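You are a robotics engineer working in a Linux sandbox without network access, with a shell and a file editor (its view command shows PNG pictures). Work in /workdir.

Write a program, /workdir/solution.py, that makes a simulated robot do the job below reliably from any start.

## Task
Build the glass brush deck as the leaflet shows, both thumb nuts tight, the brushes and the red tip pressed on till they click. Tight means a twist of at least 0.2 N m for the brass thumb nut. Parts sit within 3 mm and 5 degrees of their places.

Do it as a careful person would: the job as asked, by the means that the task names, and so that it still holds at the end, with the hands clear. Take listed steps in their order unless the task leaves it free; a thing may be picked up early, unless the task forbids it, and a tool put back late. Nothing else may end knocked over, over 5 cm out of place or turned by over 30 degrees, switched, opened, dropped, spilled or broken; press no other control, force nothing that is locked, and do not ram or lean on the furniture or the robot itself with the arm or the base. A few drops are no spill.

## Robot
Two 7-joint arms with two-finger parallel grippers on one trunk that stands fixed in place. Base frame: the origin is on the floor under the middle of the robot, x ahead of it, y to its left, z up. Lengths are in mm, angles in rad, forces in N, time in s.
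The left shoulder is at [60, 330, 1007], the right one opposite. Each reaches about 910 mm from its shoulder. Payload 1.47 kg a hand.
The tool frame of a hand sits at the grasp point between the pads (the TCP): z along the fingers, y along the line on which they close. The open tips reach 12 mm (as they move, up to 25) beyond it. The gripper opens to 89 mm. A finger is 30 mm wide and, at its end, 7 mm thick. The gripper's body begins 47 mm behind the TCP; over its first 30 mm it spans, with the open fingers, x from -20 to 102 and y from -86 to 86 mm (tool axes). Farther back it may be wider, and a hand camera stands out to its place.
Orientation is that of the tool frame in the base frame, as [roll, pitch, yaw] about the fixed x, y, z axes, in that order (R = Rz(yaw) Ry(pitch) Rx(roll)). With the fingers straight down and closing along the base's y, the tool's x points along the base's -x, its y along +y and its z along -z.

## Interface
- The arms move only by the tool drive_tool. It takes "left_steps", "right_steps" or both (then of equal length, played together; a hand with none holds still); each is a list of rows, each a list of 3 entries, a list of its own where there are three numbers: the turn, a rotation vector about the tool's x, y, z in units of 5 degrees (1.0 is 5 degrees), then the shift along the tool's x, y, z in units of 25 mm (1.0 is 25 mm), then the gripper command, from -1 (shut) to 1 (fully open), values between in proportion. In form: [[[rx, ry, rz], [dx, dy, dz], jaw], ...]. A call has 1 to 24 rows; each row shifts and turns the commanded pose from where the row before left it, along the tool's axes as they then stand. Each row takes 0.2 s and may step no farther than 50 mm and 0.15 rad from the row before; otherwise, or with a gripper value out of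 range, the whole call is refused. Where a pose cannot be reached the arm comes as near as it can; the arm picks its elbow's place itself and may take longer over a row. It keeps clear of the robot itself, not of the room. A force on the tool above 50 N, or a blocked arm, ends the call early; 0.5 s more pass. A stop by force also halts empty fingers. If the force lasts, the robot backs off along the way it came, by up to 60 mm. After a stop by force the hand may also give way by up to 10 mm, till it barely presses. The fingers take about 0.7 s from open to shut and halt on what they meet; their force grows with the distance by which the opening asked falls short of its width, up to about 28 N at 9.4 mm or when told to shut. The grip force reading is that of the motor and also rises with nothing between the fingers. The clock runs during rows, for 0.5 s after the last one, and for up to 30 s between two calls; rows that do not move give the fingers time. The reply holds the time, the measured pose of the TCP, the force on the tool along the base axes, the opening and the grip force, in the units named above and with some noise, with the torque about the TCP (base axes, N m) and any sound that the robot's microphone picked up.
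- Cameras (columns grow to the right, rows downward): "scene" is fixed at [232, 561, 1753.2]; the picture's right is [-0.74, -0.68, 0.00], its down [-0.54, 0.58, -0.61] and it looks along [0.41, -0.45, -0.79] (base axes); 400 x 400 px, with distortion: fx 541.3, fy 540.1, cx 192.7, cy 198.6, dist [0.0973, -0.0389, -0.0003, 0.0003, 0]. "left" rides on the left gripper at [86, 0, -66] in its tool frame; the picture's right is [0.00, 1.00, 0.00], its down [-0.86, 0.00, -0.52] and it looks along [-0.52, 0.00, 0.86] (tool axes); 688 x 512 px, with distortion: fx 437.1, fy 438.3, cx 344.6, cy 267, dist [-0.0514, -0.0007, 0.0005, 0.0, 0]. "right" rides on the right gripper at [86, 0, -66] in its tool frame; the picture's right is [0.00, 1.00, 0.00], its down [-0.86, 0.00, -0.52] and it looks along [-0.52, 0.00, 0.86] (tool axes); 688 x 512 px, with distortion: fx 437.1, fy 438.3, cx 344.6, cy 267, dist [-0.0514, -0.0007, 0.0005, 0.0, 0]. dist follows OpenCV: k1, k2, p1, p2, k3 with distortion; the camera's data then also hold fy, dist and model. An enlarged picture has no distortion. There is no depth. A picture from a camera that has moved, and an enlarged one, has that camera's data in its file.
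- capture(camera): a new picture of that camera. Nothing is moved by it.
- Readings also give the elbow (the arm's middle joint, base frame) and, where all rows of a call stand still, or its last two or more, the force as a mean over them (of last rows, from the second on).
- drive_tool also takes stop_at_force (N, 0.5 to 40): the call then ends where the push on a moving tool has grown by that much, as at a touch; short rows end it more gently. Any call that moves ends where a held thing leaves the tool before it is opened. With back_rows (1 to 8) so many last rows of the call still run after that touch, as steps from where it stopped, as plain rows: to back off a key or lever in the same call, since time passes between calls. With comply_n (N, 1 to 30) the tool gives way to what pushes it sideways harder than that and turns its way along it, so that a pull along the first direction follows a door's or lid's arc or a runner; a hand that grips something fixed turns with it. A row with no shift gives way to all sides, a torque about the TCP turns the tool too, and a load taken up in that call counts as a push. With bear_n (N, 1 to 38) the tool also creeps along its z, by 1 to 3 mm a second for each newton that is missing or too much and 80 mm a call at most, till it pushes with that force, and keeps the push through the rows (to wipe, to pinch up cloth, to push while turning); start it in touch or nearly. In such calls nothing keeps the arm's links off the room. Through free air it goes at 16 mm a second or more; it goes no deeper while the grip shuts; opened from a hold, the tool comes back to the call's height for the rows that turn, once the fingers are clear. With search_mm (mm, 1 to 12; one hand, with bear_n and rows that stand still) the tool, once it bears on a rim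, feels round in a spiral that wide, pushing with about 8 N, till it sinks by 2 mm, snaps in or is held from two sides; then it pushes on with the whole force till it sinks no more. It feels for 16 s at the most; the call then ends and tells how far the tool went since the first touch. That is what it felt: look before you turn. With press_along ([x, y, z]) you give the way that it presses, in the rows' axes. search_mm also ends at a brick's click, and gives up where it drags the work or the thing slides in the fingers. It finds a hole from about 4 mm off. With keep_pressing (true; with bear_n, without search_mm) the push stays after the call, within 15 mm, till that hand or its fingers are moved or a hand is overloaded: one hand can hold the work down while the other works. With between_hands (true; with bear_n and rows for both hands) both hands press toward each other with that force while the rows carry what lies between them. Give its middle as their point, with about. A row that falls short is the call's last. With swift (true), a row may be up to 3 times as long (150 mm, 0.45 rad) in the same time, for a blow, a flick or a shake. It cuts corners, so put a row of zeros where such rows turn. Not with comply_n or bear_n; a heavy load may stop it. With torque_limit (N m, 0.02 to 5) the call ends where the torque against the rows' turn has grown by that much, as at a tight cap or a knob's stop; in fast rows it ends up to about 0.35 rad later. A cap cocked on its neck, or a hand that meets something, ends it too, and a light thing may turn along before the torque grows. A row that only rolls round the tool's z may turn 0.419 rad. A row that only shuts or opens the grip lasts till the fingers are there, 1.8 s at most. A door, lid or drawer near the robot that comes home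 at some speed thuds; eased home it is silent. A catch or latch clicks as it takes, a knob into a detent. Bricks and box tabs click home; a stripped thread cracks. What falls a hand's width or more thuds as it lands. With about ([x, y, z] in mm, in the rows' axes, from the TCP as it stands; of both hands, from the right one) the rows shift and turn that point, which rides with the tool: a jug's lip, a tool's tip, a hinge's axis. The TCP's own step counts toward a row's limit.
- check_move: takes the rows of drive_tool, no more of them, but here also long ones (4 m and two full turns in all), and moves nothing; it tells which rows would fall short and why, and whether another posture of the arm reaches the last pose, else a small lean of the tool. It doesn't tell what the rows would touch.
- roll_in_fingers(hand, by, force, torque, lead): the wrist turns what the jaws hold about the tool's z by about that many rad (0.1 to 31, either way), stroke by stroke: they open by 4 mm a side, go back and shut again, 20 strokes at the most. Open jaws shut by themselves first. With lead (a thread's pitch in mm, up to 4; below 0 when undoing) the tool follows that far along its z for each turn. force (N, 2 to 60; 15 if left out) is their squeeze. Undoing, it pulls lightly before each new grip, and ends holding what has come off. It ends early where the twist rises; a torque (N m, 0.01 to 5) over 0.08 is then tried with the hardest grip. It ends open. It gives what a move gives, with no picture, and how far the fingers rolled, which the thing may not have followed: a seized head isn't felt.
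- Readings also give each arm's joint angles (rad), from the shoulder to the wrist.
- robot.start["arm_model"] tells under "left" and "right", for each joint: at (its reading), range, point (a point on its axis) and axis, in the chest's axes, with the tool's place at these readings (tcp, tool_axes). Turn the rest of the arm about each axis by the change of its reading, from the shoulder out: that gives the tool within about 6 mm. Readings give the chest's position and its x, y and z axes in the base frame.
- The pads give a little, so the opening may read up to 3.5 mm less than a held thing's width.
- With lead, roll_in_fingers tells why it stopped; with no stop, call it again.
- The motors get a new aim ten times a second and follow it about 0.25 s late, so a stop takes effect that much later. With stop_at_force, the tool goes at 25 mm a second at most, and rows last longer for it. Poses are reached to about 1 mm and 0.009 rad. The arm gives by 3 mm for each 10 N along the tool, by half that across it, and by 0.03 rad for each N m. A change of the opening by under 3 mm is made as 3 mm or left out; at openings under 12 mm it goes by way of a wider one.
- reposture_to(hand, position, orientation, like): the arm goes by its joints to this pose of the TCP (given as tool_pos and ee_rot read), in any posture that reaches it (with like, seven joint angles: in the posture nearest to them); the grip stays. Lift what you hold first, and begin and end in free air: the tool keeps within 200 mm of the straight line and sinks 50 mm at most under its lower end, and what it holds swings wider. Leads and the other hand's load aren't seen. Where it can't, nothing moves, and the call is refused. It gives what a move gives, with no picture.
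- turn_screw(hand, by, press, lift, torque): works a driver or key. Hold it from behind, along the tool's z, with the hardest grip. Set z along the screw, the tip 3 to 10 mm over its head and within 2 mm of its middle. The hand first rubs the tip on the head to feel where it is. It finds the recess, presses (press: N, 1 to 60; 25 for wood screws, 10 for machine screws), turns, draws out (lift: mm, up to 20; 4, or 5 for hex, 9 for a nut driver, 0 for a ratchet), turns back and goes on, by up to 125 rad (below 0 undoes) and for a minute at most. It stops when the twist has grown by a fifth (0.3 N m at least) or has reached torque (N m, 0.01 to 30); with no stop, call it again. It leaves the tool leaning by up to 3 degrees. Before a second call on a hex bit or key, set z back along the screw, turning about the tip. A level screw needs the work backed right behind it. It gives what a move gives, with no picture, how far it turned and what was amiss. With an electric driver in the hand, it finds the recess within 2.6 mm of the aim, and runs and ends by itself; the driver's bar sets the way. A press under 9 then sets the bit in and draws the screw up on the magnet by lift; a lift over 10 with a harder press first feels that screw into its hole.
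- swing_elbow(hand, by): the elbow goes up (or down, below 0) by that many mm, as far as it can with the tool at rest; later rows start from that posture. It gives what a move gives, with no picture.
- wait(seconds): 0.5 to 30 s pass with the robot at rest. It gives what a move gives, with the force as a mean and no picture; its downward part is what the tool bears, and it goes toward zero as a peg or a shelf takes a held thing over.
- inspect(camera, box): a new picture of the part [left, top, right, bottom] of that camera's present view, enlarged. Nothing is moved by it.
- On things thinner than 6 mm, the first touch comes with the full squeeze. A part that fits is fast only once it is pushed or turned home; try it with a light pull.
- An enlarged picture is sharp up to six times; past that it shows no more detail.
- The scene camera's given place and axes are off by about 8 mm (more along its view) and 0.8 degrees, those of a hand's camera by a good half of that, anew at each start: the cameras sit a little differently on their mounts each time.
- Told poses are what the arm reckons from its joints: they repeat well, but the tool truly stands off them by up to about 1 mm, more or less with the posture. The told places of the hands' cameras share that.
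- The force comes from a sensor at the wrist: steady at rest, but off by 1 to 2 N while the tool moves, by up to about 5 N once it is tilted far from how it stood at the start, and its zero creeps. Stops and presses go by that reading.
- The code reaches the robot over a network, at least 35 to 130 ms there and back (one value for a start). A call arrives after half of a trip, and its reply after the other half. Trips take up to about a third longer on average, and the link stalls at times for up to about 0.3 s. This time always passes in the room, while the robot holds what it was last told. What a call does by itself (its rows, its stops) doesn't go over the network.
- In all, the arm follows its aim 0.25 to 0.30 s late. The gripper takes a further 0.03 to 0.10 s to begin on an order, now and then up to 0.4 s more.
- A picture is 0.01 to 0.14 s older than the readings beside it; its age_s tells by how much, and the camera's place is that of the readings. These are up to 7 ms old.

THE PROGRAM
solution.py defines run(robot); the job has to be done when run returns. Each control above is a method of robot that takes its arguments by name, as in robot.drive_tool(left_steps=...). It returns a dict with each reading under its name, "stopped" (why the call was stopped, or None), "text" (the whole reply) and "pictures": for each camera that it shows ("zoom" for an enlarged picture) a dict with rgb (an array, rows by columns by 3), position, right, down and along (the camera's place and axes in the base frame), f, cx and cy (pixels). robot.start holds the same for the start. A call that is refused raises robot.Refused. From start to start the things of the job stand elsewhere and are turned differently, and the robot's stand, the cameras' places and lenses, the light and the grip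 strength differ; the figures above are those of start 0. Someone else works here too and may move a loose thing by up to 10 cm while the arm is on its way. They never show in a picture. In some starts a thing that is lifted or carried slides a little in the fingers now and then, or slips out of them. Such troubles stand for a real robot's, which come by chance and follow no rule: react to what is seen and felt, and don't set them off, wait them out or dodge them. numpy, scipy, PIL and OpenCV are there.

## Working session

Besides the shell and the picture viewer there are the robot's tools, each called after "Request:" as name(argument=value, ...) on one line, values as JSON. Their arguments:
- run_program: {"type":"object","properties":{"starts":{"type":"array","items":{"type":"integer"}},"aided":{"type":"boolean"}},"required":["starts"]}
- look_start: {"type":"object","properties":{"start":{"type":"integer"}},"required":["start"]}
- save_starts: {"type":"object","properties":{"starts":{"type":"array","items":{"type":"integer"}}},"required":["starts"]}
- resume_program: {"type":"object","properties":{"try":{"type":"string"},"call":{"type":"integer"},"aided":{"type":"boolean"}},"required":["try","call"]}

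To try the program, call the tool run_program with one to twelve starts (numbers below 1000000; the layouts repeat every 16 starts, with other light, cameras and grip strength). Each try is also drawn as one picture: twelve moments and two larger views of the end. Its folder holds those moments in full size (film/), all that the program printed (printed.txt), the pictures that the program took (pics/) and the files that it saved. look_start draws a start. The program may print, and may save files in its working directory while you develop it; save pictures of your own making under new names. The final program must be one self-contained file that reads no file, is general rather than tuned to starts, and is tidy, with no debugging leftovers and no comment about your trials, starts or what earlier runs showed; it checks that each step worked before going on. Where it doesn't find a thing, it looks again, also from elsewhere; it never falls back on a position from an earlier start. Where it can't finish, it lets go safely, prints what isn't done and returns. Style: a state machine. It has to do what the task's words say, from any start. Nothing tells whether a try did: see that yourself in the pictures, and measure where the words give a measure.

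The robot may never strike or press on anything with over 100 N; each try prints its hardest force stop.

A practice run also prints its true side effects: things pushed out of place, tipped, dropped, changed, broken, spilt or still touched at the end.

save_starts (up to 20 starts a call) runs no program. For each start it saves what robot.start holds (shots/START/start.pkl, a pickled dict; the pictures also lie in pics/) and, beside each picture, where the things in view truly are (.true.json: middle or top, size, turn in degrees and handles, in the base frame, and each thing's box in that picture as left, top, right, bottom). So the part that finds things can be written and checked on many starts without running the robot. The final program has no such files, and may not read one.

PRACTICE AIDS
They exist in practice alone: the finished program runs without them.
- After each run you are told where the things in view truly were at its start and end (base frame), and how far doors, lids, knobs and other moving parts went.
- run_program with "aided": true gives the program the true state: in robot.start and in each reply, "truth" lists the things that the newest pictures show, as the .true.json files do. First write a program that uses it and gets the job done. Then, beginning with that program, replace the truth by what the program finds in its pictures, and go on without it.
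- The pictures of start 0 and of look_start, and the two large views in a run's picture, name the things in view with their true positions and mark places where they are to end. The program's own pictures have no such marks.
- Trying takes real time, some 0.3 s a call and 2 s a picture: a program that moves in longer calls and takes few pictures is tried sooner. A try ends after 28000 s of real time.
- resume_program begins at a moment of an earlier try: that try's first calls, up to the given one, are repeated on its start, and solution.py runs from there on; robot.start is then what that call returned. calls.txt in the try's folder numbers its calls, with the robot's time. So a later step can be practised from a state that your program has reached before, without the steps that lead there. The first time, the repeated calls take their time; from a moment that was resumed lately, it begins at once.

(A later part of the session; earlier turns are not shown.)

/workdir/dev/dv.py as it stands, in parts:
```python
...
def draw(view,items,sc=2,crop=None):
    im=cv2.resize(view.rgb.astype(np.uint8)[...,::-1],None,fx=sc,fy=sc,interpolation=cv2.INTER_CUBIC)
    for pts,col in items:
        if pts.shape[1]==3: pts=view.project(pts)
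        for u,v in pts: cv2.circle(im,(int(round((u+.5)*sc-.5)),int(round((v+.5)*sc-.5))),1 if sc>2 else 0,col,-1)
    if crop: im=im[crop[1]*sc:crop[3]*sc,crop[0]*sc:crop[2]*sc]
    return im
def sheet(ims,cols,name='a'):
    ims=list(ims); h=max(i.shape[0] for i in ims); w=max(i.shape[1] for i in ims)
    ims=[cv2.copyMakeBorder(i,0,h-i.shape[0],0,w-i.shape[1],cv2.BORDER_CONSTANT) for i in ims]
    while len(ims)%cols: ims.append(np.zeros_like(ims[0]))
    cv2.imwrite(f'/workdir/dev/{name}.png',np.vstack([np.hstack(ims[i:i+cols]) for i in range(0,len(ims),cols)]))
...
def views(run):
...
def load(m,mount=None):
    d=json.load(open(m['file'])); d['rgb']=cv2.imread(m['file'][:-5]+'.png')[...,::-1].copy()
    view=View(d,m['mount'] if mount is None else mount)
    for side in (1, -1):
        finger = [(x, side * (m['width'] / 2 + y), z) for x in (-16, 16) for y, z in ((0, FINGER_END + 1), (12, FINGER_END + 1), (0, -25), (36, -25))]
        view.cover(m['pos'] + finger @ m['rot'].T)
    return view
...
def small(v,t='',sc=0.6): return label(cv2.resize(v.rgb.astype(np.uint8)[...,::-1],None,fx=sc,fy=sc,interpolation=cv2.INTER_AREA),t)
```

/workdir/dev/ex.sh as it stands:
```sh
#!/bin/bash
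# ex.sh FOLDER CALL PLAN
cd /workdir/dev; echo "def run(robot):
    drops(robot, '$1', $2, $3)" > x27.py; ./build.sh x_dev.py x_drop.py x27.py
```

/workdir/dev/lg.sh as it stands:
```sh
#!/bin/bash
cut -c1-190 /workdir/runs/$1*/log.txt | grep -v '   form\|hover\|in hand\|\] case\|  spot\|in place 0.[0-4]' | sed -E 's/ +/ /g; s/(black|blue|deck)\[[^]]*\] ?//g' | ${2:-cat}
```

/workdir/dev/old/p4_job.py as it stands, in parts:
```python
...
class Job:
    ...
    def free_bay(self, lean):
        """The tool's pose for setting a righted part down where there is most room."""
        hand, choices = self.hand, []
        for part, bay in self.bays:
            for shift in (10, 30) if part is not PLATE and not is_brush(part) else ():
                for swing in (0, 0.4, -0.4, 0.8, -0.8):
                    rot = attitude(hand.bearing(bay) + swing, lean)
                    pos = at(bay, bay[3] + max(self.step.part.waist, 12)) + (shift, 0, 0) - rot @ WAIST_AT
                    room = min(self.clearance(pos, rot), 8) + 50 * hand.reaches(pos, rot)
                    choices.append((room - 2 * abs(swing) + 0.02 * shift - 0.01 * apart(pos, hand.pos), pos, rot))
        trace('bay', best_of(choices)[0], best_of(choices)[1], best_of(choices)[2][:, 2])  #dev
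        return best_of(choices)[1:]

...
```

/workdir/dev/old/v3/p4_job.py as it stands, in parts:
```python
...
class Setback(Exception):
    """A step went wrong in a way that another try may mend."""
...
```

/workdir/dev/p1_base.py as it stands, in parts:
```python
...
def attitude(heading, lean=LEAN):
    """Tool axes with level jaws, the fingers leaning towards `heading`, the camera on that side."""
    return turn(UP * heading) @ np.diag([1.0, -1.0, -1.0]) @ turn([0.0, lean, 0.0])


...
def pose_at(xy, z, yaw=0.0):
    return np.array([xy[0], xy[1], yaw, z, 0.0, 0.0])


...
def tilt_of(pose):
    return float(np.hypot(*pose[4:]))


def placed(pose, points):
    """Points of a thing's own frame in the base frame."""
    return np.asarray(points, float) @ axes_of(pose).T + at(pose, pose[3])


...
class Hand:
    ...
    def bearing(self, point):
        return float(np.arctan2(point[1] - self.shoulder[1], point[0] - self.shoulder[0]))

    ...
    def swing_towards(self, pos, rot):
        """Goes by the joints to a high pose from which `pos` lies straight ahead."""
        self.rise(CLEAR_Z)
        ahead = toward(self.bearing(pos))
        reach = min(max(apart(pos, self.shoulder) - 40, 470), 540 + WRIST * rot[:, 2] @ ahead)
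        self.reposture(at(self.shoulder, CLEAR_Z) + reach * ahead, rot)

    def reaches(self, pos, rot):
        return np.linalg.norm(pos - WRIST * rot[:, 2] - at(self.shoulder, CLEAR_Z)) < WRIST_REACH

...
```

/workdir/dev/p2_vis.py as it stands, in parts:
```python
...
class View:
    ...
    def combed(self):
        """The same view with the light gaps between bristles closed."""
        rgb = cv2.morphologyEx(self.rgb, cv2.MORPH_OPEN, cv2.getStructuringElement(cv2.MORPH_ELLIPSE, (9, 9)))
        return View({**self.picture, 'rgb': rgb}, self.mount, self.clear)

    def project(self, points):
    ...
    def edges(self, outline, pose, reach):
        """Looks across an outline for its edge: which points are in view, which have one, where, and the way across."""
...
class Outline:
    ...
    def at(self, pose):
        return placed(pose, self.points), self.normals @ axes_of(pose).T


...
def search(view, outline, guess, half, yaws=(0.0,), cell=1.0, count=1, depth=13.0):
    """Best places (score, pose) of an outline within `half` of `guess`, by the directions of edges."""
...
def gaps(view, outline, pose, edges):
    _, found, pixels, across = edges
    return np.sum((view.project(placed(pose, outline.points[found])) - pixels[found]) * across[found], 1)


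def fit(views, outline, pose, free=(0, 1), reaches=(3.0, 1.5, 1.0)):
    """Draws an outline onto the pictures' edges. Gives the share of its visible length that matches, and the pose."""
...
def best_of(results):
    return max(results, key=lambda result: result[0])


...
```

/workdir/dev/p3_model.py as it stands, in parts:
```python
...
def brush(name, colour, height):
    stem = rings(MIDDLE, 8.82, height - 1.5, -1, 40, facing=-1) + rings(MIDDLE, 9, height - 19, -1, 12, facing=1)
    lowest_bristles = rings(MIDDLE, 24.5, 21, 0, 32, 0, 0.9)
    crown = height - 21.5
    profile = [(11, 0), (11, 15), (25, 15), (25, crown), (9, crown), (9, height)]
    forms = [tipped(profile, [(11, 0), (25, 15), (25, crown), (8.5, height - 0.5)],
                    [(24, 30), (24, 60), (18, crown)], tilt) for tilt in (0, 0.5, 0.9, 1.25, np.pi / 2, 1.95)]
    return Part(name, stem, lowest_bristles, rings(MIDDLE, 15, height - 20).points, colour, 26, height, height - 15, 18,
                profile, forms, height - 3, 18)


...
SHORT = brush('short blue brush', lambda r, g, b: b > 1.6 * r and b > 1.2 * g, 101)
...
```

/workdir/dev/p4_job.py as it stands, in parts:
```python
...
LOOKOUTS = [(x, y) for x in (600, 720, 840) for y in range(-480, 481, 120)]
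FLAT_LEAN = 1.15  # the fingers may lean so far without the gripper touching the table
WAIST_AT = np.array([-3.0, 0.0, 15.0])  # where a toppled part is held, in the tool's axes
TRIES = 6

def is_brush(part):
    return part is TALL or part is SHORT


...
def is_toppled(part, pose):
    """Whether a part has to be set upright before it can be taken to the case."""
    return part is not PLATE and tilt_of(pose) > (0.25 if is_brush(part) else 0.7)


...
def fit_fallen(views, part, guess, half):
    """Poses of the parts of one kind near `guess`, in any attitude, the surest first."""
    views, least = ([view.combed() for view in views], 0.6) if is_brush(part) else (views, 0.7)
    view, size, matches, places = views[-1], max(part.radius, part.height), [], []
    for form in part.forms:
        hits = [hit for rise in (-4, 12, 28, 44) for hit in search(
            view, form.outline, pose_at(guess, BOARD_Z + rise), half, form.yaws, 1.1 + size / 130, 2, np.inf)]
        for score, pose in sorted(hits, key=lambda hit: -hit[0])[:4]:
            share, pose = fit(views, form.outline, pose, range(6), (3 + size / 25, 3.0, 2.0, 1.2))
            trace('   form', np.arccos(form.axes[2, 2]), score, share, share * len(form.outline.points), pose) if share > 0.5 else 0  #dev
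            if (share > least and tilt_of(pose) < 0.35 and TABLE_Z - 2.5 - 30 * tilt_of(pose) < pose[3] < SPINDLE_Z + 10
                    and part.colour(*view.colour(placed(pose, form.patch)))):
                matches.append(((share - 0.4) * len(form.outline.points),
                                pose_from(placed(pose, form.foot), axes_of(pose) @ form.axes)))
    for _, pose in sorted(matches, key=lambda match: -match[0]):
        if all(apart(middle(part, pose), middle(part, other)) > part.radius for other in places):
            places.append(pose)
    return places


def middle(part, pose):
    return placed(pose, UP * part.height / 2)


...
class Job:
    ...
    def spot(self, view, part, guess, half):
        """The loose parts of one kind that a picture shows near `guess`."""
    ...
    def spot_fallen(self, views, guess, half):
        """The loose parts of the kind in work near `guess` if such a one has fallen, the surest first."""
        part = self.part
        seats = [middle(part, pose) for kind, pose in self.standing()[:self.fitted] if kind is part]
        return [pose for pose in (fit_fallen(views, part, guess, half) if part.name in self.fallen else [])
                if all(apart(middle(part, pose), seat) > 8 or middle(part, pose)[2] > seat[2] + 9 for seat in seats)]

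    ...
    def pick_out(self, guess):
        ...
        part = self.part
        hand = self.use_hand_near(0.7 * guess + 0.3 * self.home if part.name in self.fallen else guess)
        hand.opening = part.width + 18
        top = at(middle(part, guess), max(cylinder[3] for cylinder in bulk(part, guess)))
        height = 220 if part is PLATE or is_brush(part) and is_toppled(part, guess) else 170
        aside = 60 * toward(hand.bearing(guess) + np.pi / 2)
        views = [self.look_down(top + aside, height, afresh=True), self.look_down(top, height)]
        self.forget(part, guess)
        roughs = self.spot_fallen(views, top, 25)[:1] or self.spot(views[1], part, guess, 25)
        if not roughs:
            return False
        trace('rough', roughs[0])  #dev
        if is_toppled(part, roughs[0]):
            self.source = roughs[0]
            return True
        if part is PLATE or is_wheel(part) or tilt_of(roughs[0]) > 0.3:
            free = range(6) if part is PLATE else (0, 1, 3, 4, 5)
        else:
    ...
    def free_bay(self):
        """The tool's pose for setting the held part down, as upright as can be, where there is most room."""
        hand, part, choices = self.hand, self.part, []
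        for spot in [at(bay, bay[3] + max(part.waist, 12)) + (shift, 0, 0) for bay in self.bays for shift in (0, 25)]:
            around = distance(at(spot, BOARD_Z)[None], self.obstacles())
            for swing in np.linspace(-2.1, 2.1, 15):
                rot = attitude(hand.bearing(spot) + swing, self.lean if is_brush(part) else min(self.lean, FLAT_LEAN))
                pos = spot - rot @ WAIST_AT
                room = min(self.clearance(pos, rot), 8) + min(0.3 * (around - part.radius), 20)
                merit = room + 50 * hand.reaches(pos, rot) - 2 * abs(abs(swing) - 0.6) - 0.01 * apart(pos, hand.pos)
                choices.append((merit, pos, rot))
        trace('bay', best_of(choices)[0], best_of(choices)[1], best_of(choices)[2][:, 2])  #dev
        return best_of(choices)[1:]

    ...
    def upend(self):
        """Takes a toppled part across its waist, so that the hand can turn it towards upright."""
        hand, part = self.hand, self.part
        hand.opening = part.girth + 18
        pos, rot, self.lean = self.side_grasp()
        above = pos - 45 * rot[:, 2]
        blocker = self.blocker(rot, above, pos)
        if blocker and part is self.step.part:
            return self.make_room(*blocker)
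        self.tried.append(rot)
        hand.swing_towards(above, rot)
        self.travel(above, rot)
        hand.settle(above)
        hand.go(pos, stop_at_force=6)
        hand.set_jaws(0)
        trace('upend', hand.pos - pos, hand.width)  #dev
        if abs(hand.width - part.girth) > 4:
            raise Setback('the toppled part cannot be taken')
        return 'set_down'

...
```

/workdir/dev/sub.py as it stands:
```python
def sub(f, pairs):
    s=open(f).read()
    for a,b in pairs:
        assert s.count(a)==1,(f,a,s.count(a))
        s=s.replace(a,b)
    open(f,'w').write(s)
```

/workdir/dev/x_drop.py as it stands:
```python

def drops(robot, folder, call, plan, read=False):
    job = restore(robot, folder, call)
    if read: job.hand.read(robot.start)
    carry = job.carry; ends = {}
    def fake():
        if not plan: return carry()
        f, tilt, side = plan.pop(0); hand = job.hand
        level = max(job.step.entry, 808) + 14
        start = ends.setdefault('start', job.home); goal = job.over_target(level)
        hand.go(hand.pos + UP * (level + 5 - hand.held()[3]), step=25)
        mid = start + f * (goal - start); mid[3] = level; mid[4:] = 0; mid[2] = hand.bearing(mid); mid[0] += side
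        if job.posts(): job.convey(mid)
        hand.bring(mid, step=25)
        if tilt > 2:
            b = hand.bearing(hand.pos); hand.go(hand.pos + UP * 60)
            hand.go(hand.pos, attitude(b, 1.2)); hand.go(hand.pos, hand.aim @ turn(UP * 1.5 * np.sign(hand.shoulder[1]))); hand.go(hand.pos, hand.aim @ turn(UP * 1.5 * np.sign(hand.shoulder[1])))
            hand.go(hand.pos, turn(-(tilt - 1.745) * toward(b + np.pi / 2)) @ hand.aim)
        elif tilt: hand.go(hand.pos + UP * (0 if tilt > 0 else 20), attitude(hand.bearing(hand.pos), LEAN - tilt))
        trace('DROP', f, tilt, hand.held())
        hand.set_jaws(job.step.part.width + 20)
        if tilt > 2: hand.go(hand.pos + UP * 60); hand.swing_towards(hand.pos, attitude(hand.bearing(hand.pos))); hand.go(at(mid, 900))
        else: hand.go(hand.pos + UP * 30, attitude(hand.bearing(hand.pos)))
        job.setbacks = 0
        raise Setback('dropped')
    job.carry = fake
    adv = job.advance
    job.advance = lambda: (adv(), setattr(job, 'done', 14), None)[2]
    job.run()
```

```bash
cd /workdir/dev; grep -a '^[0-9]* #\(45[0-9]\|46[0-6]\) ' ../runs/062*/log.txt | cut -c1-150 | grep -v '\] case' | head -40; python3 - <<'E'
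from dv import *
V=views('062')
sheet([small(load(m),f"{m['n']} {m['side']}",0.6) for m in V if 452<m['n']<=466 or m['n']==495],3)
E
```

```text
980 #451 [10recover] in place 0.00 [0. 0.] 0.00 [176.37 174.65 166.65]
982 #453 [10recover] in place 0.00 [0. 0.] 0.00 [204.03 202.05 191.75]
988 #458 [10recover]    form 1.57 0.58 0.53 90.00 [ 769.58 -160.49    2.97  736.22   -0.2    -0.03]
988 #458 [10recover]    form 1.95 0.51 0.66 131.00 [ 779.62 -160.16    6.11  730.91   -0.14   -0.27]
988 #458 [10recover]    form 1.95 0.49 0.69 137.00 [ 779.75 -160.14    6.11  731.17   -0.14   -0.27]
988 #458 [10recover] survey [693.6 -89.9] blue[ 647. -306.  749.] blue[ 643. -391.  754.] blue[ 723. -350.  754.] blue[ 721. -146.  768.]T1.7
999 #464 [10find]    form 1.57 0.59 0.58 98.25 [ 769.12 -158.64    6.1   739.29   -0.14    0.04]
999 #464 [10find]    form 1.57 0.44 0.57 97.14 [ 769.12 -158.62    6.1   739.31   -0.14    0.04]
1006 #466 [10find]    form 1.57 0.59 0.58 99.00 [ 773.07 -154.93    6.11  737.94    0.03   -0.11]
1006 #466 [10find] survey [ 721.19 -145.91] blue[ 647. -306.  749.] blue[ 643. -391.  754.] blue[ 723. -350.  754.]
```

View /workdir/dev/a.png

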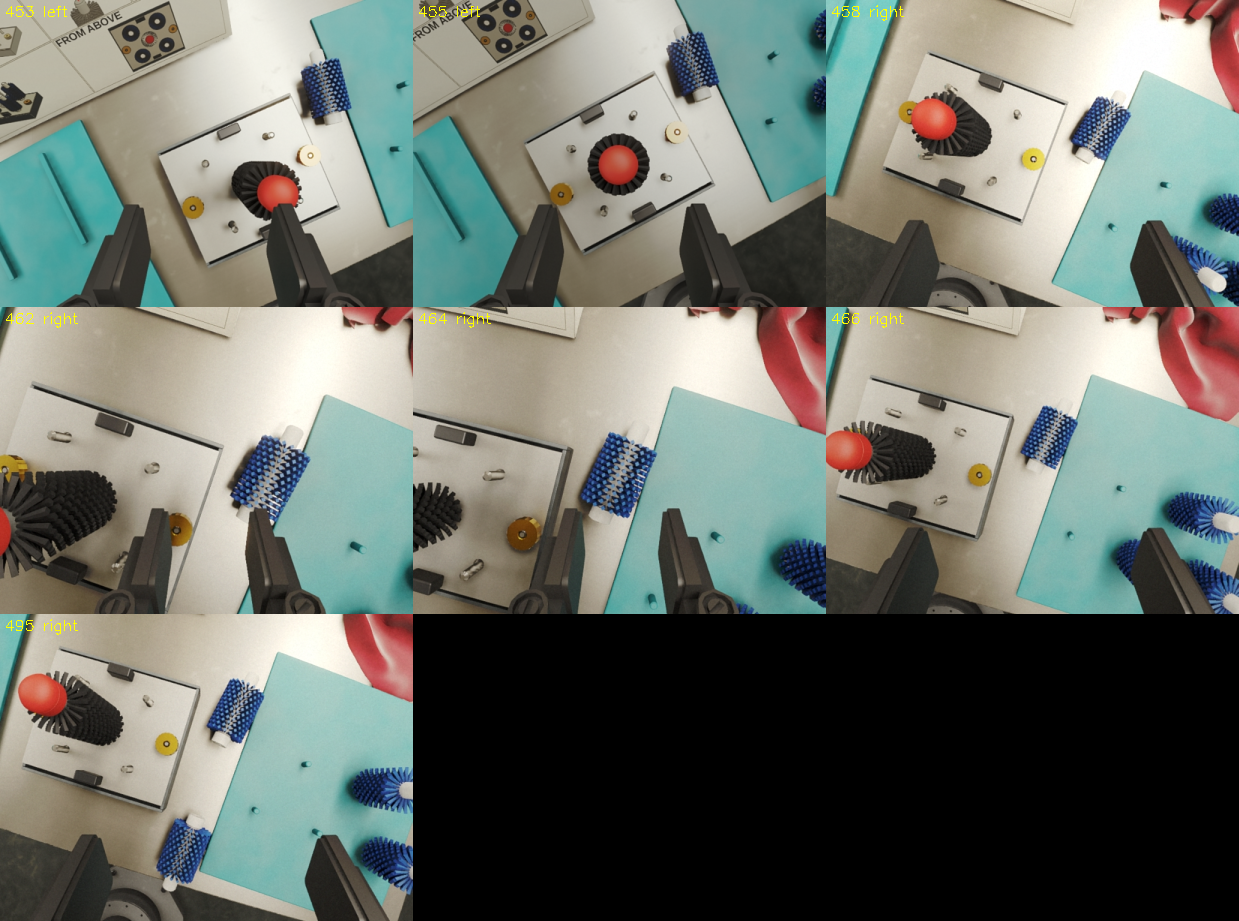

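```bash
cd /workdir/dev; cat > t29.py <<'E'
from dv import *
V={m['n']:m for m in views('062')}
ims=[]
f=SHORT.forms[4]
for ns,c in (((462,464),(770,-156)),((466,),(770,-156)),((495,),(574,-143))):
    vs=[load(V[n]).combed() for n in ns]
    hits=[h for rise in (-4,12) for h in search(vs[-1],f.outline,pose_at(c,748+rise),25,f.yaws,1.9,2,np.inf)]
    R=[]
    for s,p in hits:
        for flip in (0,np.pi):
            q=p.copy(); q[2]+=flip
            R.append(fit(vs,f.outline,q,range(6),(7,3,2,1.2))); print(ns,round(s,2),flip>0,round(R[-1][0],2),R[-1][1])
    s,p=best_of(R)
    for v in vs:
        e=v.edges(f.outline,p,1.2); g=np.full(len(e[0]),9.); g[e[1]]=np.abs(gaps(v,f.outline,p,e)); sc=437/np.linalg.norm(v.pos-at(c,765))
        P=placed(p,f.outline.points); ok=g<max(.45*sc,.8)
        x,y=v.project(at(c,765)).astype(int); h=int(62*sc)
        im=draw(v,[(P[ok],(0,255,0)),(P[~ok],(0,0,255))],4,(max(x-h,0),max(y-h,0),x+h,y+h)); ims.append(cv2.resize(im,(620,620),interpolation=cv2.INTER_AREA))
sheet(ims,2)
E
python3 t29.py
```

```text
(462, 464) 0.58 False 0.59 [ 769.18 -158.66    6.1   739.33   -0.14    0.04]
(462, 464) 0.58 True 0.37 [ 771.03 -158.28    9.23  738.85   -0.14   -0.09]
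(462, 464) 0.38 False 0.23 [ 769.79 -130.32    2.97  736.69    0.2    -0.09]
(462, 464) 0.38 True 0.2 [ 775.81 -135.3     6.05  732.45    0.02   -0.07]
(462, 464) 0.46 False 0.34 [ 770.09 -153.24    2.95  747.47   -0.02   -0.16]
(462, 464) 0.46 True 0.46 [ 767.33 -153.12    6.09  746.71    0.01    0.02]
(462, 464) 0.31 False 0.22 [ 768.33 -134.77    2.97  735.76    0.01   -0.05]
(462, 464) 0.31 True 0.19 [ 758.7  -138.59    6.03  758.86   -0.24    0.23]
(466,) 0.55 False 0.58 [ 773.04 -154.93    6.11  737.93    0.03   -0.11]
(466,) 0.55 True 0.43 [ 766.58 -158.25    9.23  743.51   -0.15    0.02]
(466,) 0.37 False 0.24 [ 741.94 -166.93    3.37  787.95   -0.65    0.25]
(466,) 0.37 True 0.26 [ 753.34 -155.6     6.48  742.58   -0.08    0.05]
(466,) 0.51 False 0.36 [ 751.41 -153.74    2.97  752.62   -0.      0.22]
(466,) 0.51 True 0.48 [ 767.53 -148.74    6.1   753.31    0.25   -0.08]
(466,) 0.32 False 0.29 [ 783.56 -132.11    6.11  740.73    0.14   -0.27]
(466,) 0.32 True 0.26 [ 783.86 -137.66    9.28  770.62   -0.14   -0.51]
(495,) 0.45 False 0.35 [ 601.67 -149.02    6.13  787.67   -0.3    -0.15]
(495,) 0.45 True 0.41 [ 594.6  -145.38    9.32  777.28   -0.15   -0.11]
(495,) 0.32 False 0.25 [ 559.17 -133.94    2.8   744.67   -0.05    0.06]
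(495,) 0.32 True 0.24 [ 574.8  -126.84    5.92  776.69    0.26   -0.2 ]
(495,) 0.47 False 0.41 [ 597.42 -148.72    6.14  785.46   -0.31   -0.1 ]
(495,) 0.47 True 0.52 [ 582.88 -141.61    9.33  756.85    0.08    0.  ]
(495,) 0.29 False 0.25 [ 571.98 -136.11    2.65  770.69    0.13   -0.  ]
(495,) 0.29 True 0.22 [ 573.18 -147.51    5.69  790.79   -0.47    0.22]
```

View /workdir/dev/a.png

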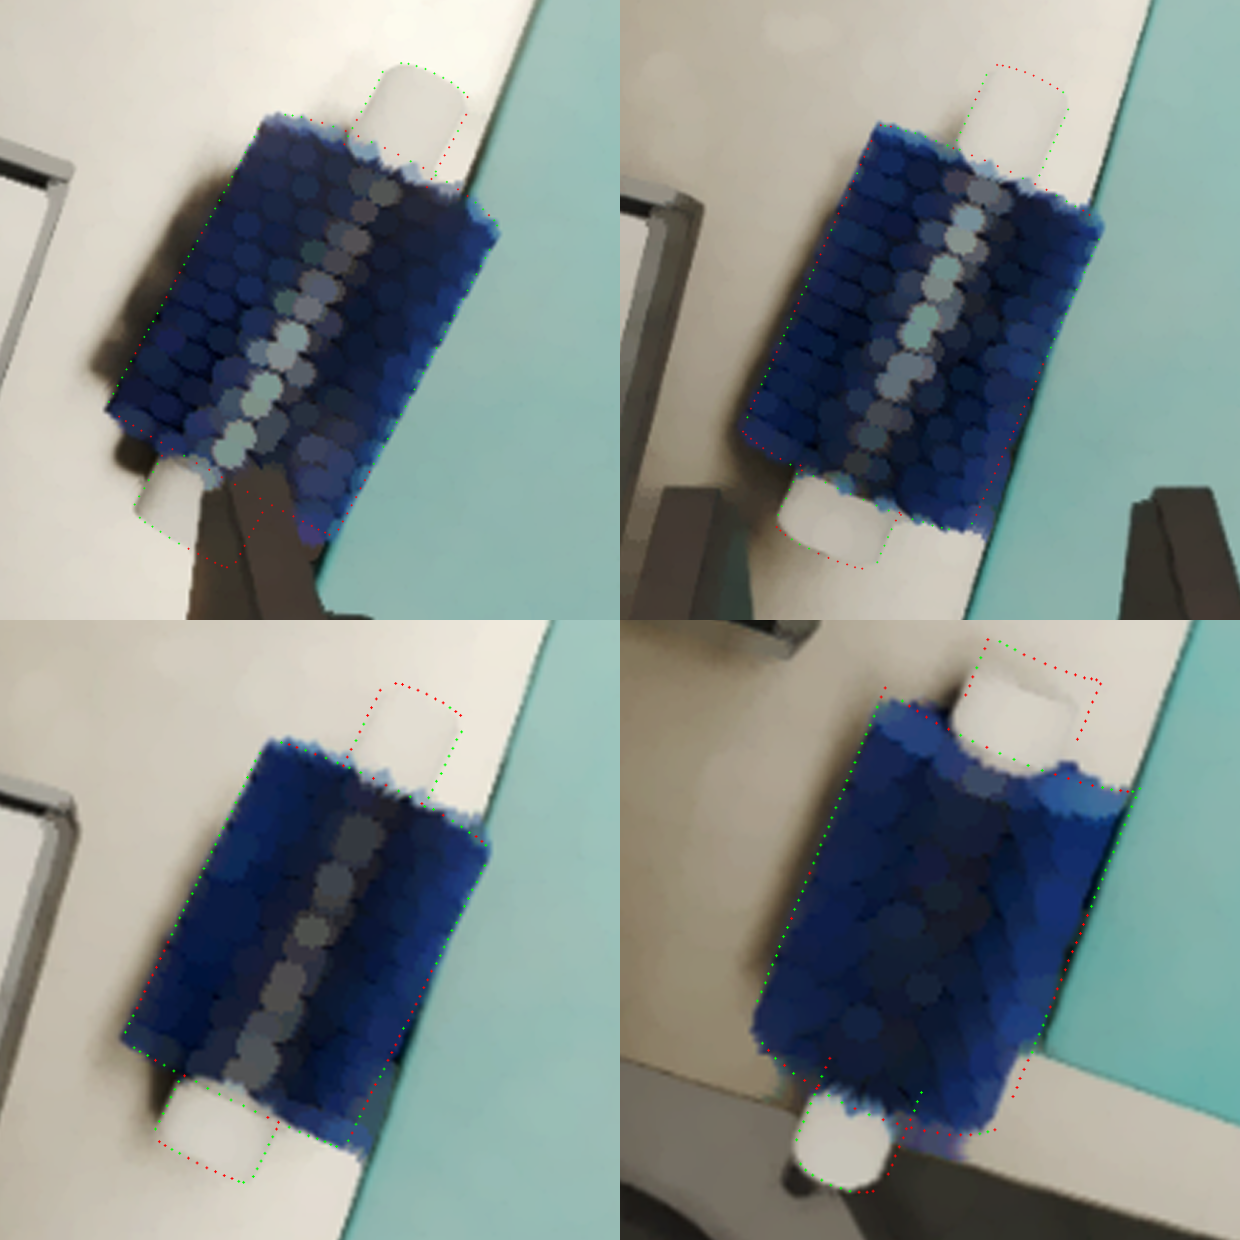

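```bash
cd /workdir/dev; sed -i 's/for view in views\], 0.6) if is_brush/for view in views], 0.48) if is_brush/' p4_job.py; cat > t30.py <<'E'
from dv import *
import dv
def trace(*a): print('   ',*[f'{x:.2f}' if isinstance(x,float) else x for x in a])
dv.trace=trace
V={m['n']:m for m in views('062')}
print(sorted(V))
for ns,c,h in (((462,464),(770,-156),25),((466,),(721,-146),73),((405,407),(602,-128),25),((427,429),(660,196),25),((470,472),(647,-306),25),((499,501),(725,-355),25),((495,),(640,-300),73)):
    if any(n not in V for n in ns): print('no',ns); continue
    r=fit_fallen([load(V[n]) for n in ns],SHORT,c,h)
    print(ns,[(middle(SHORT,p).round(),round(tilt_of(p),2)) for p in r])
E
python3 t30.py
```

```text
[373, 375, 381, 384, 395, 397, 399, 401, 405, 407, 423, 427, 429, 434, 437, 451, 453, 455, 458, 462, 464, 466, 470, 472, 475, 478, 489, 491, 493, 495, 499, 501, 504, 507, 512]
       form 1.57 0.59 0.59 99.90 [ 769.19 -158.67    6.1   739.32   -0.14    0.04]
(462, 464) [(array([ 770., -155.,  764.]), 1.58)]
       form 1.57 0.59 0.59 100.00 [ 772.97 -154.92    6.11  737.98    0.03   -0.11]
       form 1.95 0.46 0.51 101.00 [ 778.33 -156.65    6.1   734.91   -0.05   -0.32]
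       form 1.95 0.43 0.53 104.00 [ 779.43 -153.02    6.07  739.45    0.07   -0.35]
(466,) [(array([ 770., -156.,  763.]), 1.47)]
       form 1.25 0.43 0.68 133.36 [ 612.78 -138.34    2.53  731.55   -0.22   -0.22]
       form 1.57 0.49 0.73 123.54 [ 604.29 -132.04    2.52  739.57   -0.05    0.04]
       form 1.57 0.39 0.51 86.08 [ 611.48 -135.84    5.66  740.76   -0.04   -0.02]
(405, 407) [(array([ 605., -131.,  765.]), 1.57)]
       form 0.00 0.93 0.60 54.71 [660.23 195.88  -0.05 747.98  -0.     0.  ]
       form 0.00 0.88 0.62 56.81 [660.12 195.68  -0.03 748.07  -0.     0.  ]
       form 0.00 0.68 0.60 54.18 [660.51 198.23  -0.42 749.56   0.03  -0.  ]
(427, 429) [(array([660., 196., 799.]), 0.0)]
       form 0.00 0.91 0.62 56.28 [ 647.2  -306.02   -0.    748.18   -0.01    0.  ]
       form 0.00 0.83 0.63 57.34 [ 647.2  -306.06   -0.01  748.15   -0.01    0.  ]
       form 0.00 0.68 0.62 56.28 [ 647.03 -306.68   -0.37  748.51   -0.01    0.  ]
(470, 472) [(array([ 647., -306.,  799.]), 0.01)]
       form 0.00 0.92 0.63 57.07 [ 725.16 -355.44    0.01  748.01   -0.01   -0.  ]
       form 0.00 0.86 0.61 55.32 [ 724.69 -355.12    0.07  748.22   -0.01    0.  ]
       form 0.00 0.69 0.61 55.32 [ 724.71 -355.07   -0.23  748.29   -0.01    0.  ]
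(499, 501) [(array([ 725., -355.,  799.]), 0.01)]
(495,) []
```

```bash
cd /workdir/dev; python3 - <<'E'
from sub import sub
sub('p4_job.py',[
("""        roughs = self.spot_fallen(views, top, 25)[:1] or self.spot(views[1], part, guess, 25)
""","""        roughs = self.spot(views[1], part, guess, 25)
        if not (roughs and is_brush(part)) or is_toppled(part, guess):
            roughs = self.spot_fallen(views, top, 25)[:1] or roughs
""")])
sub('x_drop.py',[("    job.advance = lambda: (adv(), setattr(job, 'done', 14), None)[2]\n","    if stop: job.advance = lambda: (adv(), setattr(job, 'done', 14), None)[2]\n"),("read=False)","read=False, stop=True)")])
E
./ex.sh 058_start52 369 "[(0.5, -0.3, 0), (0.3, 0.35, 0), (0.9, 0.0, 0)], stop=False"
```

```text
(no output)
```

Request:
resume_program(try="058_start52", call=369)

```text
start 52: the program ran to its end; ended at 1886 s after 482 calls; force stops 0; side effects: none; picture: runs/063_start52/film.png
truly, at the start (base frame, mm): brush deck case middle [700.0, -10.0, 774.0], turned -90.0 degrees; orange drive wheel middle [656.0, 289.0, 758.0], turned -87.0 degrees; white drive wheel middle [652.0, 378.0, 758.0], turned -87.0 degrees; white drive wheel middle [660.0, 201.0, 758.0], turned -87.0 degrees; white drive wheel middle [577.0, 330.0, 758.0], turned -87.0 degrees; white drive wheel middle [581.0, 241.0, 758.0], turned -87.0 degrees; deck plate middle [776.0, 295.0, 767.0], turned -87.0 degrees; tall black glass brush middle [730.0, -266.0, 814.0], turned -93.0 degrees; short blue glass brush middle [652.0, -218.0, 799.0], turned -93.0 degrees; short blue glass brush middle [647.0, -306.0, 799.0], turned -93.0 degrees; short blue glass brush middle [643.0, -394.0, 799.0], turned -93.0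 degrees; short blue glass brush middle [725.0, -355.0, 799.0], turned -93.0 degrees; red brush tip middle [568.0, -302.0, 760.0], turned -93.0 degrees; brass thumb nut middle [571.0, -232.0, 756.0], turned -93.0 degrees; brass thumb nut middle [564.0, -372.0, 756.0], turned -93.0 degrees; drive wheel board middle [706.0, 292.0, 748.0], turned -87.0 degrees
truly, at the end (base frame, mm): brush deck case middle [699.0, -10.0, 774.0], turned -90.0 degrees; deck plate middle [700.0, -9.0, 789.0], turned -90.0 degrees; tall black glass brush middle [699.0, -10.0, 849.0], turned -72.0 degrees; short blue glass brush middle [741.0, -52.0, 834.0], turned 94.0 degrees; short blue glass brush middle [866.0, -10.0, 764.0], turned 3.0 degrees; short blue glass brush middle [657.0, 32.0, 834.0], turned -53.0 degrees; short blue glass brush middle [741.0, 32.0, 834.0], turned -63.0 degrees; red brush tip middle [699.0, -10.0, 915.0], turned -70.0 degrees; brass thumb nut middle [699.0, -88.0, 789.0], turned -122.0 degrees; brass thumb nut middle [700.0, 68.0, 789.0], turned -85.0 degrees; brush board middle [702.0, -309.0, 753.0], turned -93.0 degrees; drive wheel board middle [706.0, 292.0, 748.0], turned -87.0 degrees
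truly, parts that move: brown carton back bottom flap turns from 90 (shut) to 0 (open) degrees: 0 at the start, 0 to 0 on the way, 0 at the end; brown carton front bottom flap turns from 90 (shut) to 0 (open) degrees: 0 at the start, 0 to 0 on the way, 0 at the end; brown carton left bottom flap turns from 90 (shut) to 0 (open) degrees: 0 at the start, 0 to 0 on the way, 0 at the end
short blue brush, carry: it is not in the jaws as it should be
short blue brush, carry: dropped
short blue brush, carry: dropped
short blue brush, carry: it is not in the jaws as it should be
short blue brush, upend: the arm falls short
short blue brush, upend: the arm falls short
short blue brush, upend: the arm falls short
short blue brush, upend: the arm falls short
short blue brush, upend: the arm falls short
short blue brush, upend: the arm falls short
not done: short blue brush
```

```bash
cd /workdir/dev; ./lg.sh 063 "head -90" | grep -v 'press\|eased\|picked'
```

```text
853 #375 [10find] rough [ 651.79 -217.61 0. 748.36 0. 0. ]
860 #381 [10carry] !! right [ 648.4 -218.4 938.3] 0.00 {'stopped': 'stopped in row 4 (right hand): the held thing left the tool; the commanded pose is now the measured one'}
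861 #382 [10carry] SETBACK it is not in the jaws as it should be
872 #392 [10recover] survey [ 648.2 -218.4] T1.5 T0.2
884 #398 [10find] rough [ 647.38 -305.21 0. 747.94 0. 0. ]
898 #410 [10carry] DROP 0.30 0.35 [ 640.29 -154.23 0.29 828.87 -0.1 0.34]
899 #411 [10carry] !! right [ 675.7 -143.8 938.6] 38.40 {'heard': 'thud'}
900 #412 [10carry] SETBACK dropped
910 #422 [10recover] survey [ 675.5 -144.1] T1.5 T1.6
921 #428 [10find] rough [ 631.49 -155.85 2.5 764.31 -1.06 -1.14]
921 #428 [10upend] side grasp 35.67 [550.85 -82.42 775.86] [ 0.47 -0.33 -0.82] 0.95 66
938 #433 [10upend] upend [ 0.15 -0.58 1.34] 17.20
938 #433 [10set_down] bay 75.08 [657.56 188.58 860.06] [ 0.2 0.79 -0.58]
959 #438 [10set_down] set down [-0.36 0.22 -0.06] 17.20 [ 0.3 -0.8 -0.7]
968 #444 [10set_down] survey [657.56 188.58] T1.5 
982 #450 [10find] rough [660.03 198.2 0. 748.18 0. 0. ]
993 #459 [10carry] DROP 0.90 0.00 [739.87 15.81 -0.44 823.05 0.01 -0.02]
996 #461 [10carry] SETBACK dropped
1006 #471 [10recover] survey [725.4 2.6] T1.5
1021 #478 [10find] rough [ 724.82 -354.51 0. 748.76 0. 0. ]
1041 #494 [10insert] lower [742.16 33.19 0.49 784.31 0.01 0. ] 784 [ 0.3 -0.2 2.7]
1058 #506 [11find] rough [ 642.66 -393.14 0. 748.62 0. 0. ]
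1076 #519 [11insert] lower [658.65 32.51 0.54 784.6 -0. -0. ] 784 [ 0.4 -0.4 3. ]
1093 #531 [12find] rough [ 591.81 -229.03 2.12 773.91 -1.47 -0.71]
1093 #531 [12upend] side grasp 35.73 [ 545.46 -130.83 778.46] [ 0.16 -0.53 -0.83] 1.05 66
1110 #536 [12upend] upend [-0.66 -0.67 0.14] 17.20
1110 #536 [12set_down] bay 77.03 [ 560.82 -226.93 854.13] [ 0.8 -0.35 -0.5 ]
1125 #541 [12set_down] set down [-0.52 0.33 5.67] 16.80 [ 0.7 -0.3 0.3]
1133 #547 [12set_down] survey [ 560.82 -226.93] 
1145 #553 [12find] rough [ 574.73 -232.21 0. 748.33 0. 0. ]
1154 #562 [12carry] !! right [ 571.8 -232.8 937.5] 0.00 {'stopped': 'stopped in row 4 (right hand): the held thing left the tool; the commanded pose is now the measured one'}
1154 #562 [12carry] SETBACK it is not in the jaws as it should be
1165 #572 [12recover] survey [ 571.8 -232.8] 
1176 #578 [12find] rough [ 572.33 -226. 0. 748.09 0. 0. ]
1190 #590 [12insert] lower [742.39 -50.71 0.65 784.89 0. 0. ] 784 [ 0.5 -0.4 3.5]
1206 #600 [13find] survey [ 600 -240]
1215 #602 [13find] survey [ 600 -120]
1223 #604 [13find] survey [ 600 -360]
1231 #606 [13find] survey [ 720 -240]
1239 #608 [13find] survey [ 720 -120]
1249 #610 [13find] survey [ 720 -360]
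1261 #614 [13find] survey [600 0]
1271 #618 [13find] survey [ 600 -480]
1280 #620 [13find] survey [ 840 -240]
1297 #624 [13find] survey [720 0]
1310 #628 [13find] survey [ 840 -120] 
1331 #637 [13find] rough [863.17 41.43 -1.31 764.72 1.57 0.09]
1331 #637 [13upend] side grasp -3.79 [869.33 -67.53 775.48] [-0.03 0.58 -0.82] 0.95 71
1346 #640 [13upend] !! right [ 770.8 -122.7 885.6] 35.60 {'right hand out of reach, approached as far as the arm can': 'row 7 (row 7: the arm is stretched; short by 27.0 mm and 0.0 rad)'}
1347 #641 [13upend] !! right [ 771. -122.7 883.6] 35.60 {'right hand out of reach, approached as far as the arm can': 'row 1 (row 1: the arm is stretched; short by 31.0 mm and 0.0 rad)'}
1348 #642 [13upend] !! right [ 770.9 -123.1 882.9] 35.60 {'right hand out of reach, approached as far as the arm can': 'row 1 (row 1: the arm is stretched; short by 29.0 mm and 0.0 rad)'}
1348 #643 [13upend] !! right [ 771.7 -121.8 881.6] 35.60 {'right hand out of reach, approached as far as the arm can': 'row 1 (row 1: the arm is stretched; short by 29.0 mm and 0.0 rad)'}
1349 #644 [13upend] !! right [ 771.6 -121.8 881.9] 35.60 {'right hand out of reach, approached as far as the arm can': 'row 1 (row 1: the arm is stretched; short by 28.0 mm and 0.0 rad)'}
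1349 #644 [13upend] SETBACK the arm falls short
1351 #646 [13recover] !! right [ 769. -121.5 899. ] 51.50 {'right hand out of reach, approached as far as the arm can': 'row 1 (row 1: the arm is stretched; short by 11.0 mm and 0.0 rad)'}
1361 #654 [13recover] survey [ 771.6 -121.8]
1370 #656 [13find] survey [ 720 -120]
1378 #658 [13find] survey [ 840 -120] 
1395 #667 [13find] rough [864.17 41.46 -1.33 761.69 1.52 0.07]
1395 #667 [13upend] side grasp -4.58 [869.19 -63.3 779.67] [-0.02 0.27 -0.96] 1.25 69
1409 #670 [13upend] !! right [ 729.1 -120.2 987.7] 36.10 {'right hand out of reach, approached as far as the arm can': 'row 5 (row 5: the arm is stretched; short by 18.0 mm and 0.0 rad)'}
1410 #671 [13upend] !! right [ 729.6 -119.8 986.6] 36.10 {'right hand out of reach, approached as far as the arm can': 'row 1 (row 1: the arm is stretched; short by 29.0 mm and 0.0 rad)'}
1410 #672 [13upend] !! right [ 730.7 -119.5 983.8] 36.10 {'right hand out of reach, approached as far as the arm can': 'row 1 (row 1: the arm is stretched; short by 29.0 mm and 0.0 rad)'}
1411 #673 [13upend] !! right [ 734.8 -118.3 976.6] 36.10 {'right hand out of reach, approached as far as the arm can': 'row 1 (row 1: the arm is stretched; short by 21.0 mm and 0.0 rad)'}
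1412 #674 [13upend] !! right [ 735.9 -117.9 972.3] 36.10 {'right hand out of reach, approached as far as the arm can': 'row 1 (row 1: the arm is stretched; short by 26.0 mm and 0.0 rad)'}
1413 #675 [13upend] !! right [ 736.1 -117.1 970.3] 36.10 {'right hand out of reach, approached as far as the arm can': 'row 1 (row 1: the arm is stretched; short by 27.0 mm and 0.0 rad)'}
1413 #675 [13upend] SETBACK the arm falls short
1415 #677 [13recover] !! right [ 734.8 -117.5 977.4] 52.00 {'right hand out of reach, approached as far as the arm can': 'row 1 (row 1: the arm is stretched; short by 23.0 mm and 0.0 rad)'}
1425 #685 [13recover] survey [ 736.1 -117.1]
1434 #687 [13find] survey [ 720 -120]
1442 #689 [13find] survey [ 840 -120]
1457 #693 [13find] survey [720 0]
1472 #697 [13find] survey [ 720 -240]
1484 #699 [13find] survey [ 600 -120]
```

```bash
cd /workdir/dev; python3 - <<'E'
from sub import sub
sub('p4_job.py',[
("""                rot = attitude(hand.bearing(spot) + swing, self.lean if is_brush(part) else min(self.lean, FLAT_LEAN))
""","""                rot = attitude(hand.bearing(spot) + swing, min(self.lean, LEVEL_LEAN if is_brush(part) else FLAT_LEAN))
"""),
("""FLAT_LEAN = 1.15  # the fingers may lean so far without the gripper touching the table
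""","""FLAT_LEAN = 1.15  # the fingers may lean so far without the gripper touching the table
LEVEL_LEAN = 1.6  # and so far at the top of a brush
"""),
("""        self.tried.append(rot)
        hand.swing_towards(above, rot)
""","""        if not hand.reaches(pos, rot):
            raise Setback('it lies out of reach')
        self.tried.append(rot)
        hand.swing_towards(above, rot)
""")])
E
./ex.sh 058_start52 320 "[(0.1, 0.3, 0), (0.45, -0.3, 0), (0.85, 0.25, 0)]"
```

```text
(no output)
```

Request:
resume_program(try="058_start52", call=320)

```text
start 52: the program ran to its end; ended at 1017 s after 137 calls; force stops 0; side effects: none; picture: runs/064_start52/film.png
truly, at the start (base frame, mm): brush deck case middle [700.0, -10.0, 774.0], turned -90.0 degrees; orange drive wheel middle [656.0, 289.0, 758.0], turned -87.0 degrees; white drive wheel middle [652.0, 378.0, 758.0], turned -87.0 degrees; white drive wheel middle [660.0, 201.0, 758.0], turned -87.0 degrees; white drive wheel middle [577.0, 330.0, 758.0], turned -87.0 degrees; white drive wheel middle [581.0, 241.0, 758.0], turned -87.0 degrees; deck plate middle [776.0, 295.0, 767.0], turned -87.0 degrees; tall black glass brush middle [730.0, -266.0, 814.0], turned -93.0 degrees; short blue glass brush middle [652.0, -218.0, 799.0], turned -93.0 degrees; short blue glass brush middle [647.0, -306.0, 799.0], turned -93.0 degrees; short blue glass brush middle [643.0, -394.0, 799.0], turned -93.0 degrees; short blue glass brush middle [725.0, -355.0, 799.0], turned -93.0 degrees; red brush tip middle [568.0, -302.0, 760.0], turned -93.0 degrees; brass thumb nut middle [571.0, -232.0, 756.0], turned -93.0 degrees; brass thumb nut middle [564.0, -372.0, 756.0], turned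 -93.0 degrees; drive wheel board middle [706.0, 292.0, 748.0], turned -87.0 degrees
truly, at the end (base frame, mm): brush deck case middle [699.0, -10.0, 774.0], turned -90.0 degrees; orange drive wheel middle [700.0, -10.0, 768.0], turned -104.0 degrees; white drive wheel middle [742.0, 32.0, 768.0], turned -97.0 degrees; white drive wheel middle [742.0, -53.0, 768.0], turned -112.0 degrees; deck plate middle [700.0, -9.0, 789.0], turned -90.0 degrees; tall black glass brush middle [805.0, -232.0, 773.0], turned -77.0 degrees; short blue glass brush middle [652.0, -219.0, 799.0], turned -93.0 degrees; short blue glass brush middle [647.0, -306.0, 799.0], turned -93.0 degrees; short blue glass brush middle [642.0, -395.0, 799.0], turned -93.0 degrees; short blue glass brush middle [724.0, -356.0, 799.0], turned -93.0 degrees; red brush tip middle [568.0, -300.0, 760.0], turned -94.0 degrees; brass thumb nut middle [699.0, -88.0, 789.0], turned -123.0 degrees; brass thumb nut middle [700.0, 68.0, 789.0], turned -85.0 degrees; brush board middle [702.0, -310.0, 753.0], turned -93.0 degrees; drive wheel board middle [706.0, 292.0, 748.0], turned -87.0 degrees
tall black brush, carry: dropped
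tall black brush, upend: the toppled part cannot be taken
tall black brush, upend: the toppled part cannot be taken
tall black brush, upend: the toppled part cannot be taken
tall black brush, upend: the toppled part cannot be taken
tall black brush, upend: it lies out of reach
not done: tall black brush
not done: red tip
not done: short blue brush
not done: short blue brush
not done: short blue brush
not done: short blue brush
```

```bash
cd /workdir/dev; ./lg.sh 064 "head -60" | grep -v 'press\|eased\|picked'
```

```text
791 #327 [8find] rough [ 729.52 -264.75 0. 747.47 0. 0. ]
803 #338 [8carry] DROP 0.10 0.30 [ 682.73 -246.12 0.13 827.34 -0.04 0.3 ]
807 #340 [8carry] SETBACK dropped
817 #350 [8recover] survey [ 722.8 -240.6] T1.5
832 #356 [8find] rough [ 718.77 -238.29 0.12 775.31 -0.37 1.52]
832 #356 [8upend] side grasp 28.30 [ 837.86 -210.61 789.86] [ 0.52 0.19 -0.83] 2.15 66
848 #361 [8upend] upend [-13.66 -7.29 34.34] 0.00
848 #361 [8upend] SETBACK the toppled part cannot be taken
861 #373 [8recover] survey [ 824.2 -217.9] T1.6
876 #379 [8find] rough [ 718.8 -221.99 0.14 775.78 -0.41 1.53]
876 #379 [8upend] side grasp 26.91 [ 835.92 -186.12 788.26] [ 0.59 -0.11 -0.8 ] 2.15 67
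892 #385 [8upend] upend [-14.92 4.92 34.24] 0.00
892 #385 [8upend] SETBACK the toppled part cannot be taken
905 #397 [8recover] survey [ 821. -181.2] T1.6
919 #403 [8find] rough [ 725.36 -234.63 0.12 774.89 -0.37 1.54]
919 #403 [8upend] side grasp 24.31 [ 844.72 -207.12 787.34] [ 0.51 0.19 -0.84] 2.15 66
937 #410 [8upend] !! right [ 834.7 -215.8 825. ] 0.00 {'stopped': 'stopped in row 1 (right hand): the held thing left the tool; the commanded pose is now the measured one'}
937 #410 [8upend] upend [-10.02 -8.68 37.66] 0.00
937 #410 [8upend] SETBACK the toppled part cannot be taken
938 #411 [8recover] !! right [ 836.1 -215.1 828.2] 0.00 {'stopped': 'stopped in row 3 (right hand): the held thing left the tool; the commanded pose is now the measured one'}
949 #421 [8recover] survey [ 834.7 -215.8] T1.6
963 #427 [8find] rough [ 731.46 -230.88 0.11 774.13 -0.37 1.52]
963 #427 [8upend] side grasp 16.03 [ 849.87 -200.52 788.84] [ 0.56 0.03 -0.83] 2.15 66
981 #435 [8upend] upend [-11.07 0.42 35.26] 0.00
981 #435 [8upend] SETBACK the toppled part cannot be taken
994 #447 [8recover] survey [ 838.8 -200.1] T1.5
1006 #453 [8find] rough [ 741.78 -245.67 0.1 775.06 -0.35 1.53]
1006 #453 [8upend] side grasp -3.64 [ 877.64 -215.53 785.49] [-0.58 -0.07 -0.81] 0.95 66
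1006 #453 [8upend] SETBACK it lies out of reach
```

```bash
cd /workdir/dev; python3 - <<'E'
from sub import sub
sub('p3_model.py',[("profile, forms, height - 3, 18)","profile, forms, height / 2 + 10, 49)")])
sub('p4_job.py',[
("""LEVEL_LEAN = 1.6  # and so far at the top of a brush
""","""LEVEL_LEAN = 1.5  # and so far when they hold a brush
"""),
("""        hand, part, choices = self.hand, self.part, []
        for spot in [at(bay, bay[3] + max(part.waist, 12)) + (shift, 0, 0) for bay in self.bays for shift in (0, 25)]:
""","""        hand, part, choices = self.hand, self.part, []
        lean, height, shifts = min(self.lean, FLAT_LEAN), max(part.waist, 12), (0, 25)
        if is_brush(part) and self.lean < LEVEL_LEAN:
            lean = self.lean
        elif is_brush(part):  # it is laid down again, where it can be taken from its other end
            lean, height, shifts = self.lean - np.pi / 2, part.radius, (25, 50)
        for spot in [at(bay, bay[3] + height) + (shift, 0, 0) for bay in self.bays for shift in shifts]:
"""),
("""swing, min(self.lean, LEVEL_LEAN if is_brush(part) else FLAT_LEAN))
""","""swing, lean)
""")])
E
./ex.sh 058_start52 320 "[(0.1, 0.3, 0), (0.45, -0.3, 0), (0.85, 0.25, 0)]"
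```

```text
(no output)
```

Request:
resume_program(try="058_start52", call=320)

```text
start 52: the program ran to its end; ended at 1214 s after 227 calls; force stops 0; side effects: none; picture: runs/065_start52/film.png
truly, at the start (base frame, mm): brush deck case middle [700.0, -10.0, 774.0], turned -90.0 degrees; orange drive wheel middle [656.0, 289.0, 758.0], turned -87.0 degrees; white drive wheel middle [652.0, 378.0, 758.0], turned -87.0 degrees; white drive wheel middle [660.0, 201.0, 758.0], turned -87.0 degrees; white drive wheel middle [577.0, 330.0, 758.0], turned -87.0 degrees; white drive wheel middle [581.0, 241.0, 758.0], turned -87.0 degrees; deck plate middle [776.0, 295.0, 767.0], turned -87.0 degrees; tall black glass brush middle [730.0, -266.0, 814.0], turned -93.0 degrees; short blue glass brush middle [652.0, -218.0, 799.0], turned -93.0 degrees; short blue glass brush middle [647.0, -306.0, 799.0], turned -93.0 degrees; short blue glass brush middle [643.0, -394.0, 799.0], turned -93.0 degrees; short blue glass brush middle [725.0, -355.0, 799.0], turned -93.0 degrees; red brush tip middle [568.0, -302.0, 760.0], turned -93.0 degrees; brass thumb nut middle [571.0, -232.0, 756.0], turned -93.0 degrees; brass thumb nut middle [564.0, -372.0, 756.0], turned -93.0 degrees; drive wheel board middle [706.0, 292.0, 748.0], turned -87.0 degrees
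truly, at the end (base frame, mm): brush deck case middle [699.0, -10.0, 774.0], turned -90.0 degrees; orange drive wheel middle [700.0, -10.0, 768.0], turned -104.0 degrees; white drive wheel middle [742.0, -53.0, 768.0], turned -112.0 degrees; deck plate middle [700.0, -9.0, 789.0], turned -90.0 degrees; tall black glass brush middle [649.0, -136.0, 764.0], turned 89.0 degrees; short blue glass brush middle [653.0, -218.0, 799.0], turned -93.0 degrees; short blue glass brush middle [648.0, -306.0, 799.0], turned -92.0 degrees; short blue glass brush middle [644.0, -394.0, 799.0], turned -93.0 degrees; short blue glass brush middle [725.0, -355.0, 799.0], turned -93.0 degrees; red brush tip middle [564.0, -307.0, 760.0], turned -91.0 degrees; brass thumb nut middle [699.0, -88.0, 789.0], turned -123.0 degrees; brass thumb nut middle [700.0, 68.0, 789.0], turned -85.0 degrees; brush board middle [703.0, -309.0, 753.0], turned -93.0 degrees; drive wheel board middle [706.0, 292.0, 748.0], turned -87.0 degrees
truly, parts that move: brown carton back bottom flap turns from 90 (shut) to 0 (open) degrees: 0 at the start, 0 to 0 on the way, 0 at the end
tall black brush, carry: dropped
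tall black brush, carry: dropped
tall black brush, upend: it lies where it cannot be taken
tall black brush, upend: it lies where it cannot be taken
tall black brush, upend: it lies where it cannot be taken
tall black brush, upend: it lies where it cannot be taken
tall black brush, upend: it lies where it cannot be taken
not done: tall black brush
not done: red tip
not done: short blue brush
not done: short blue brush
not done: short blue brush
not done: short blue brush
```

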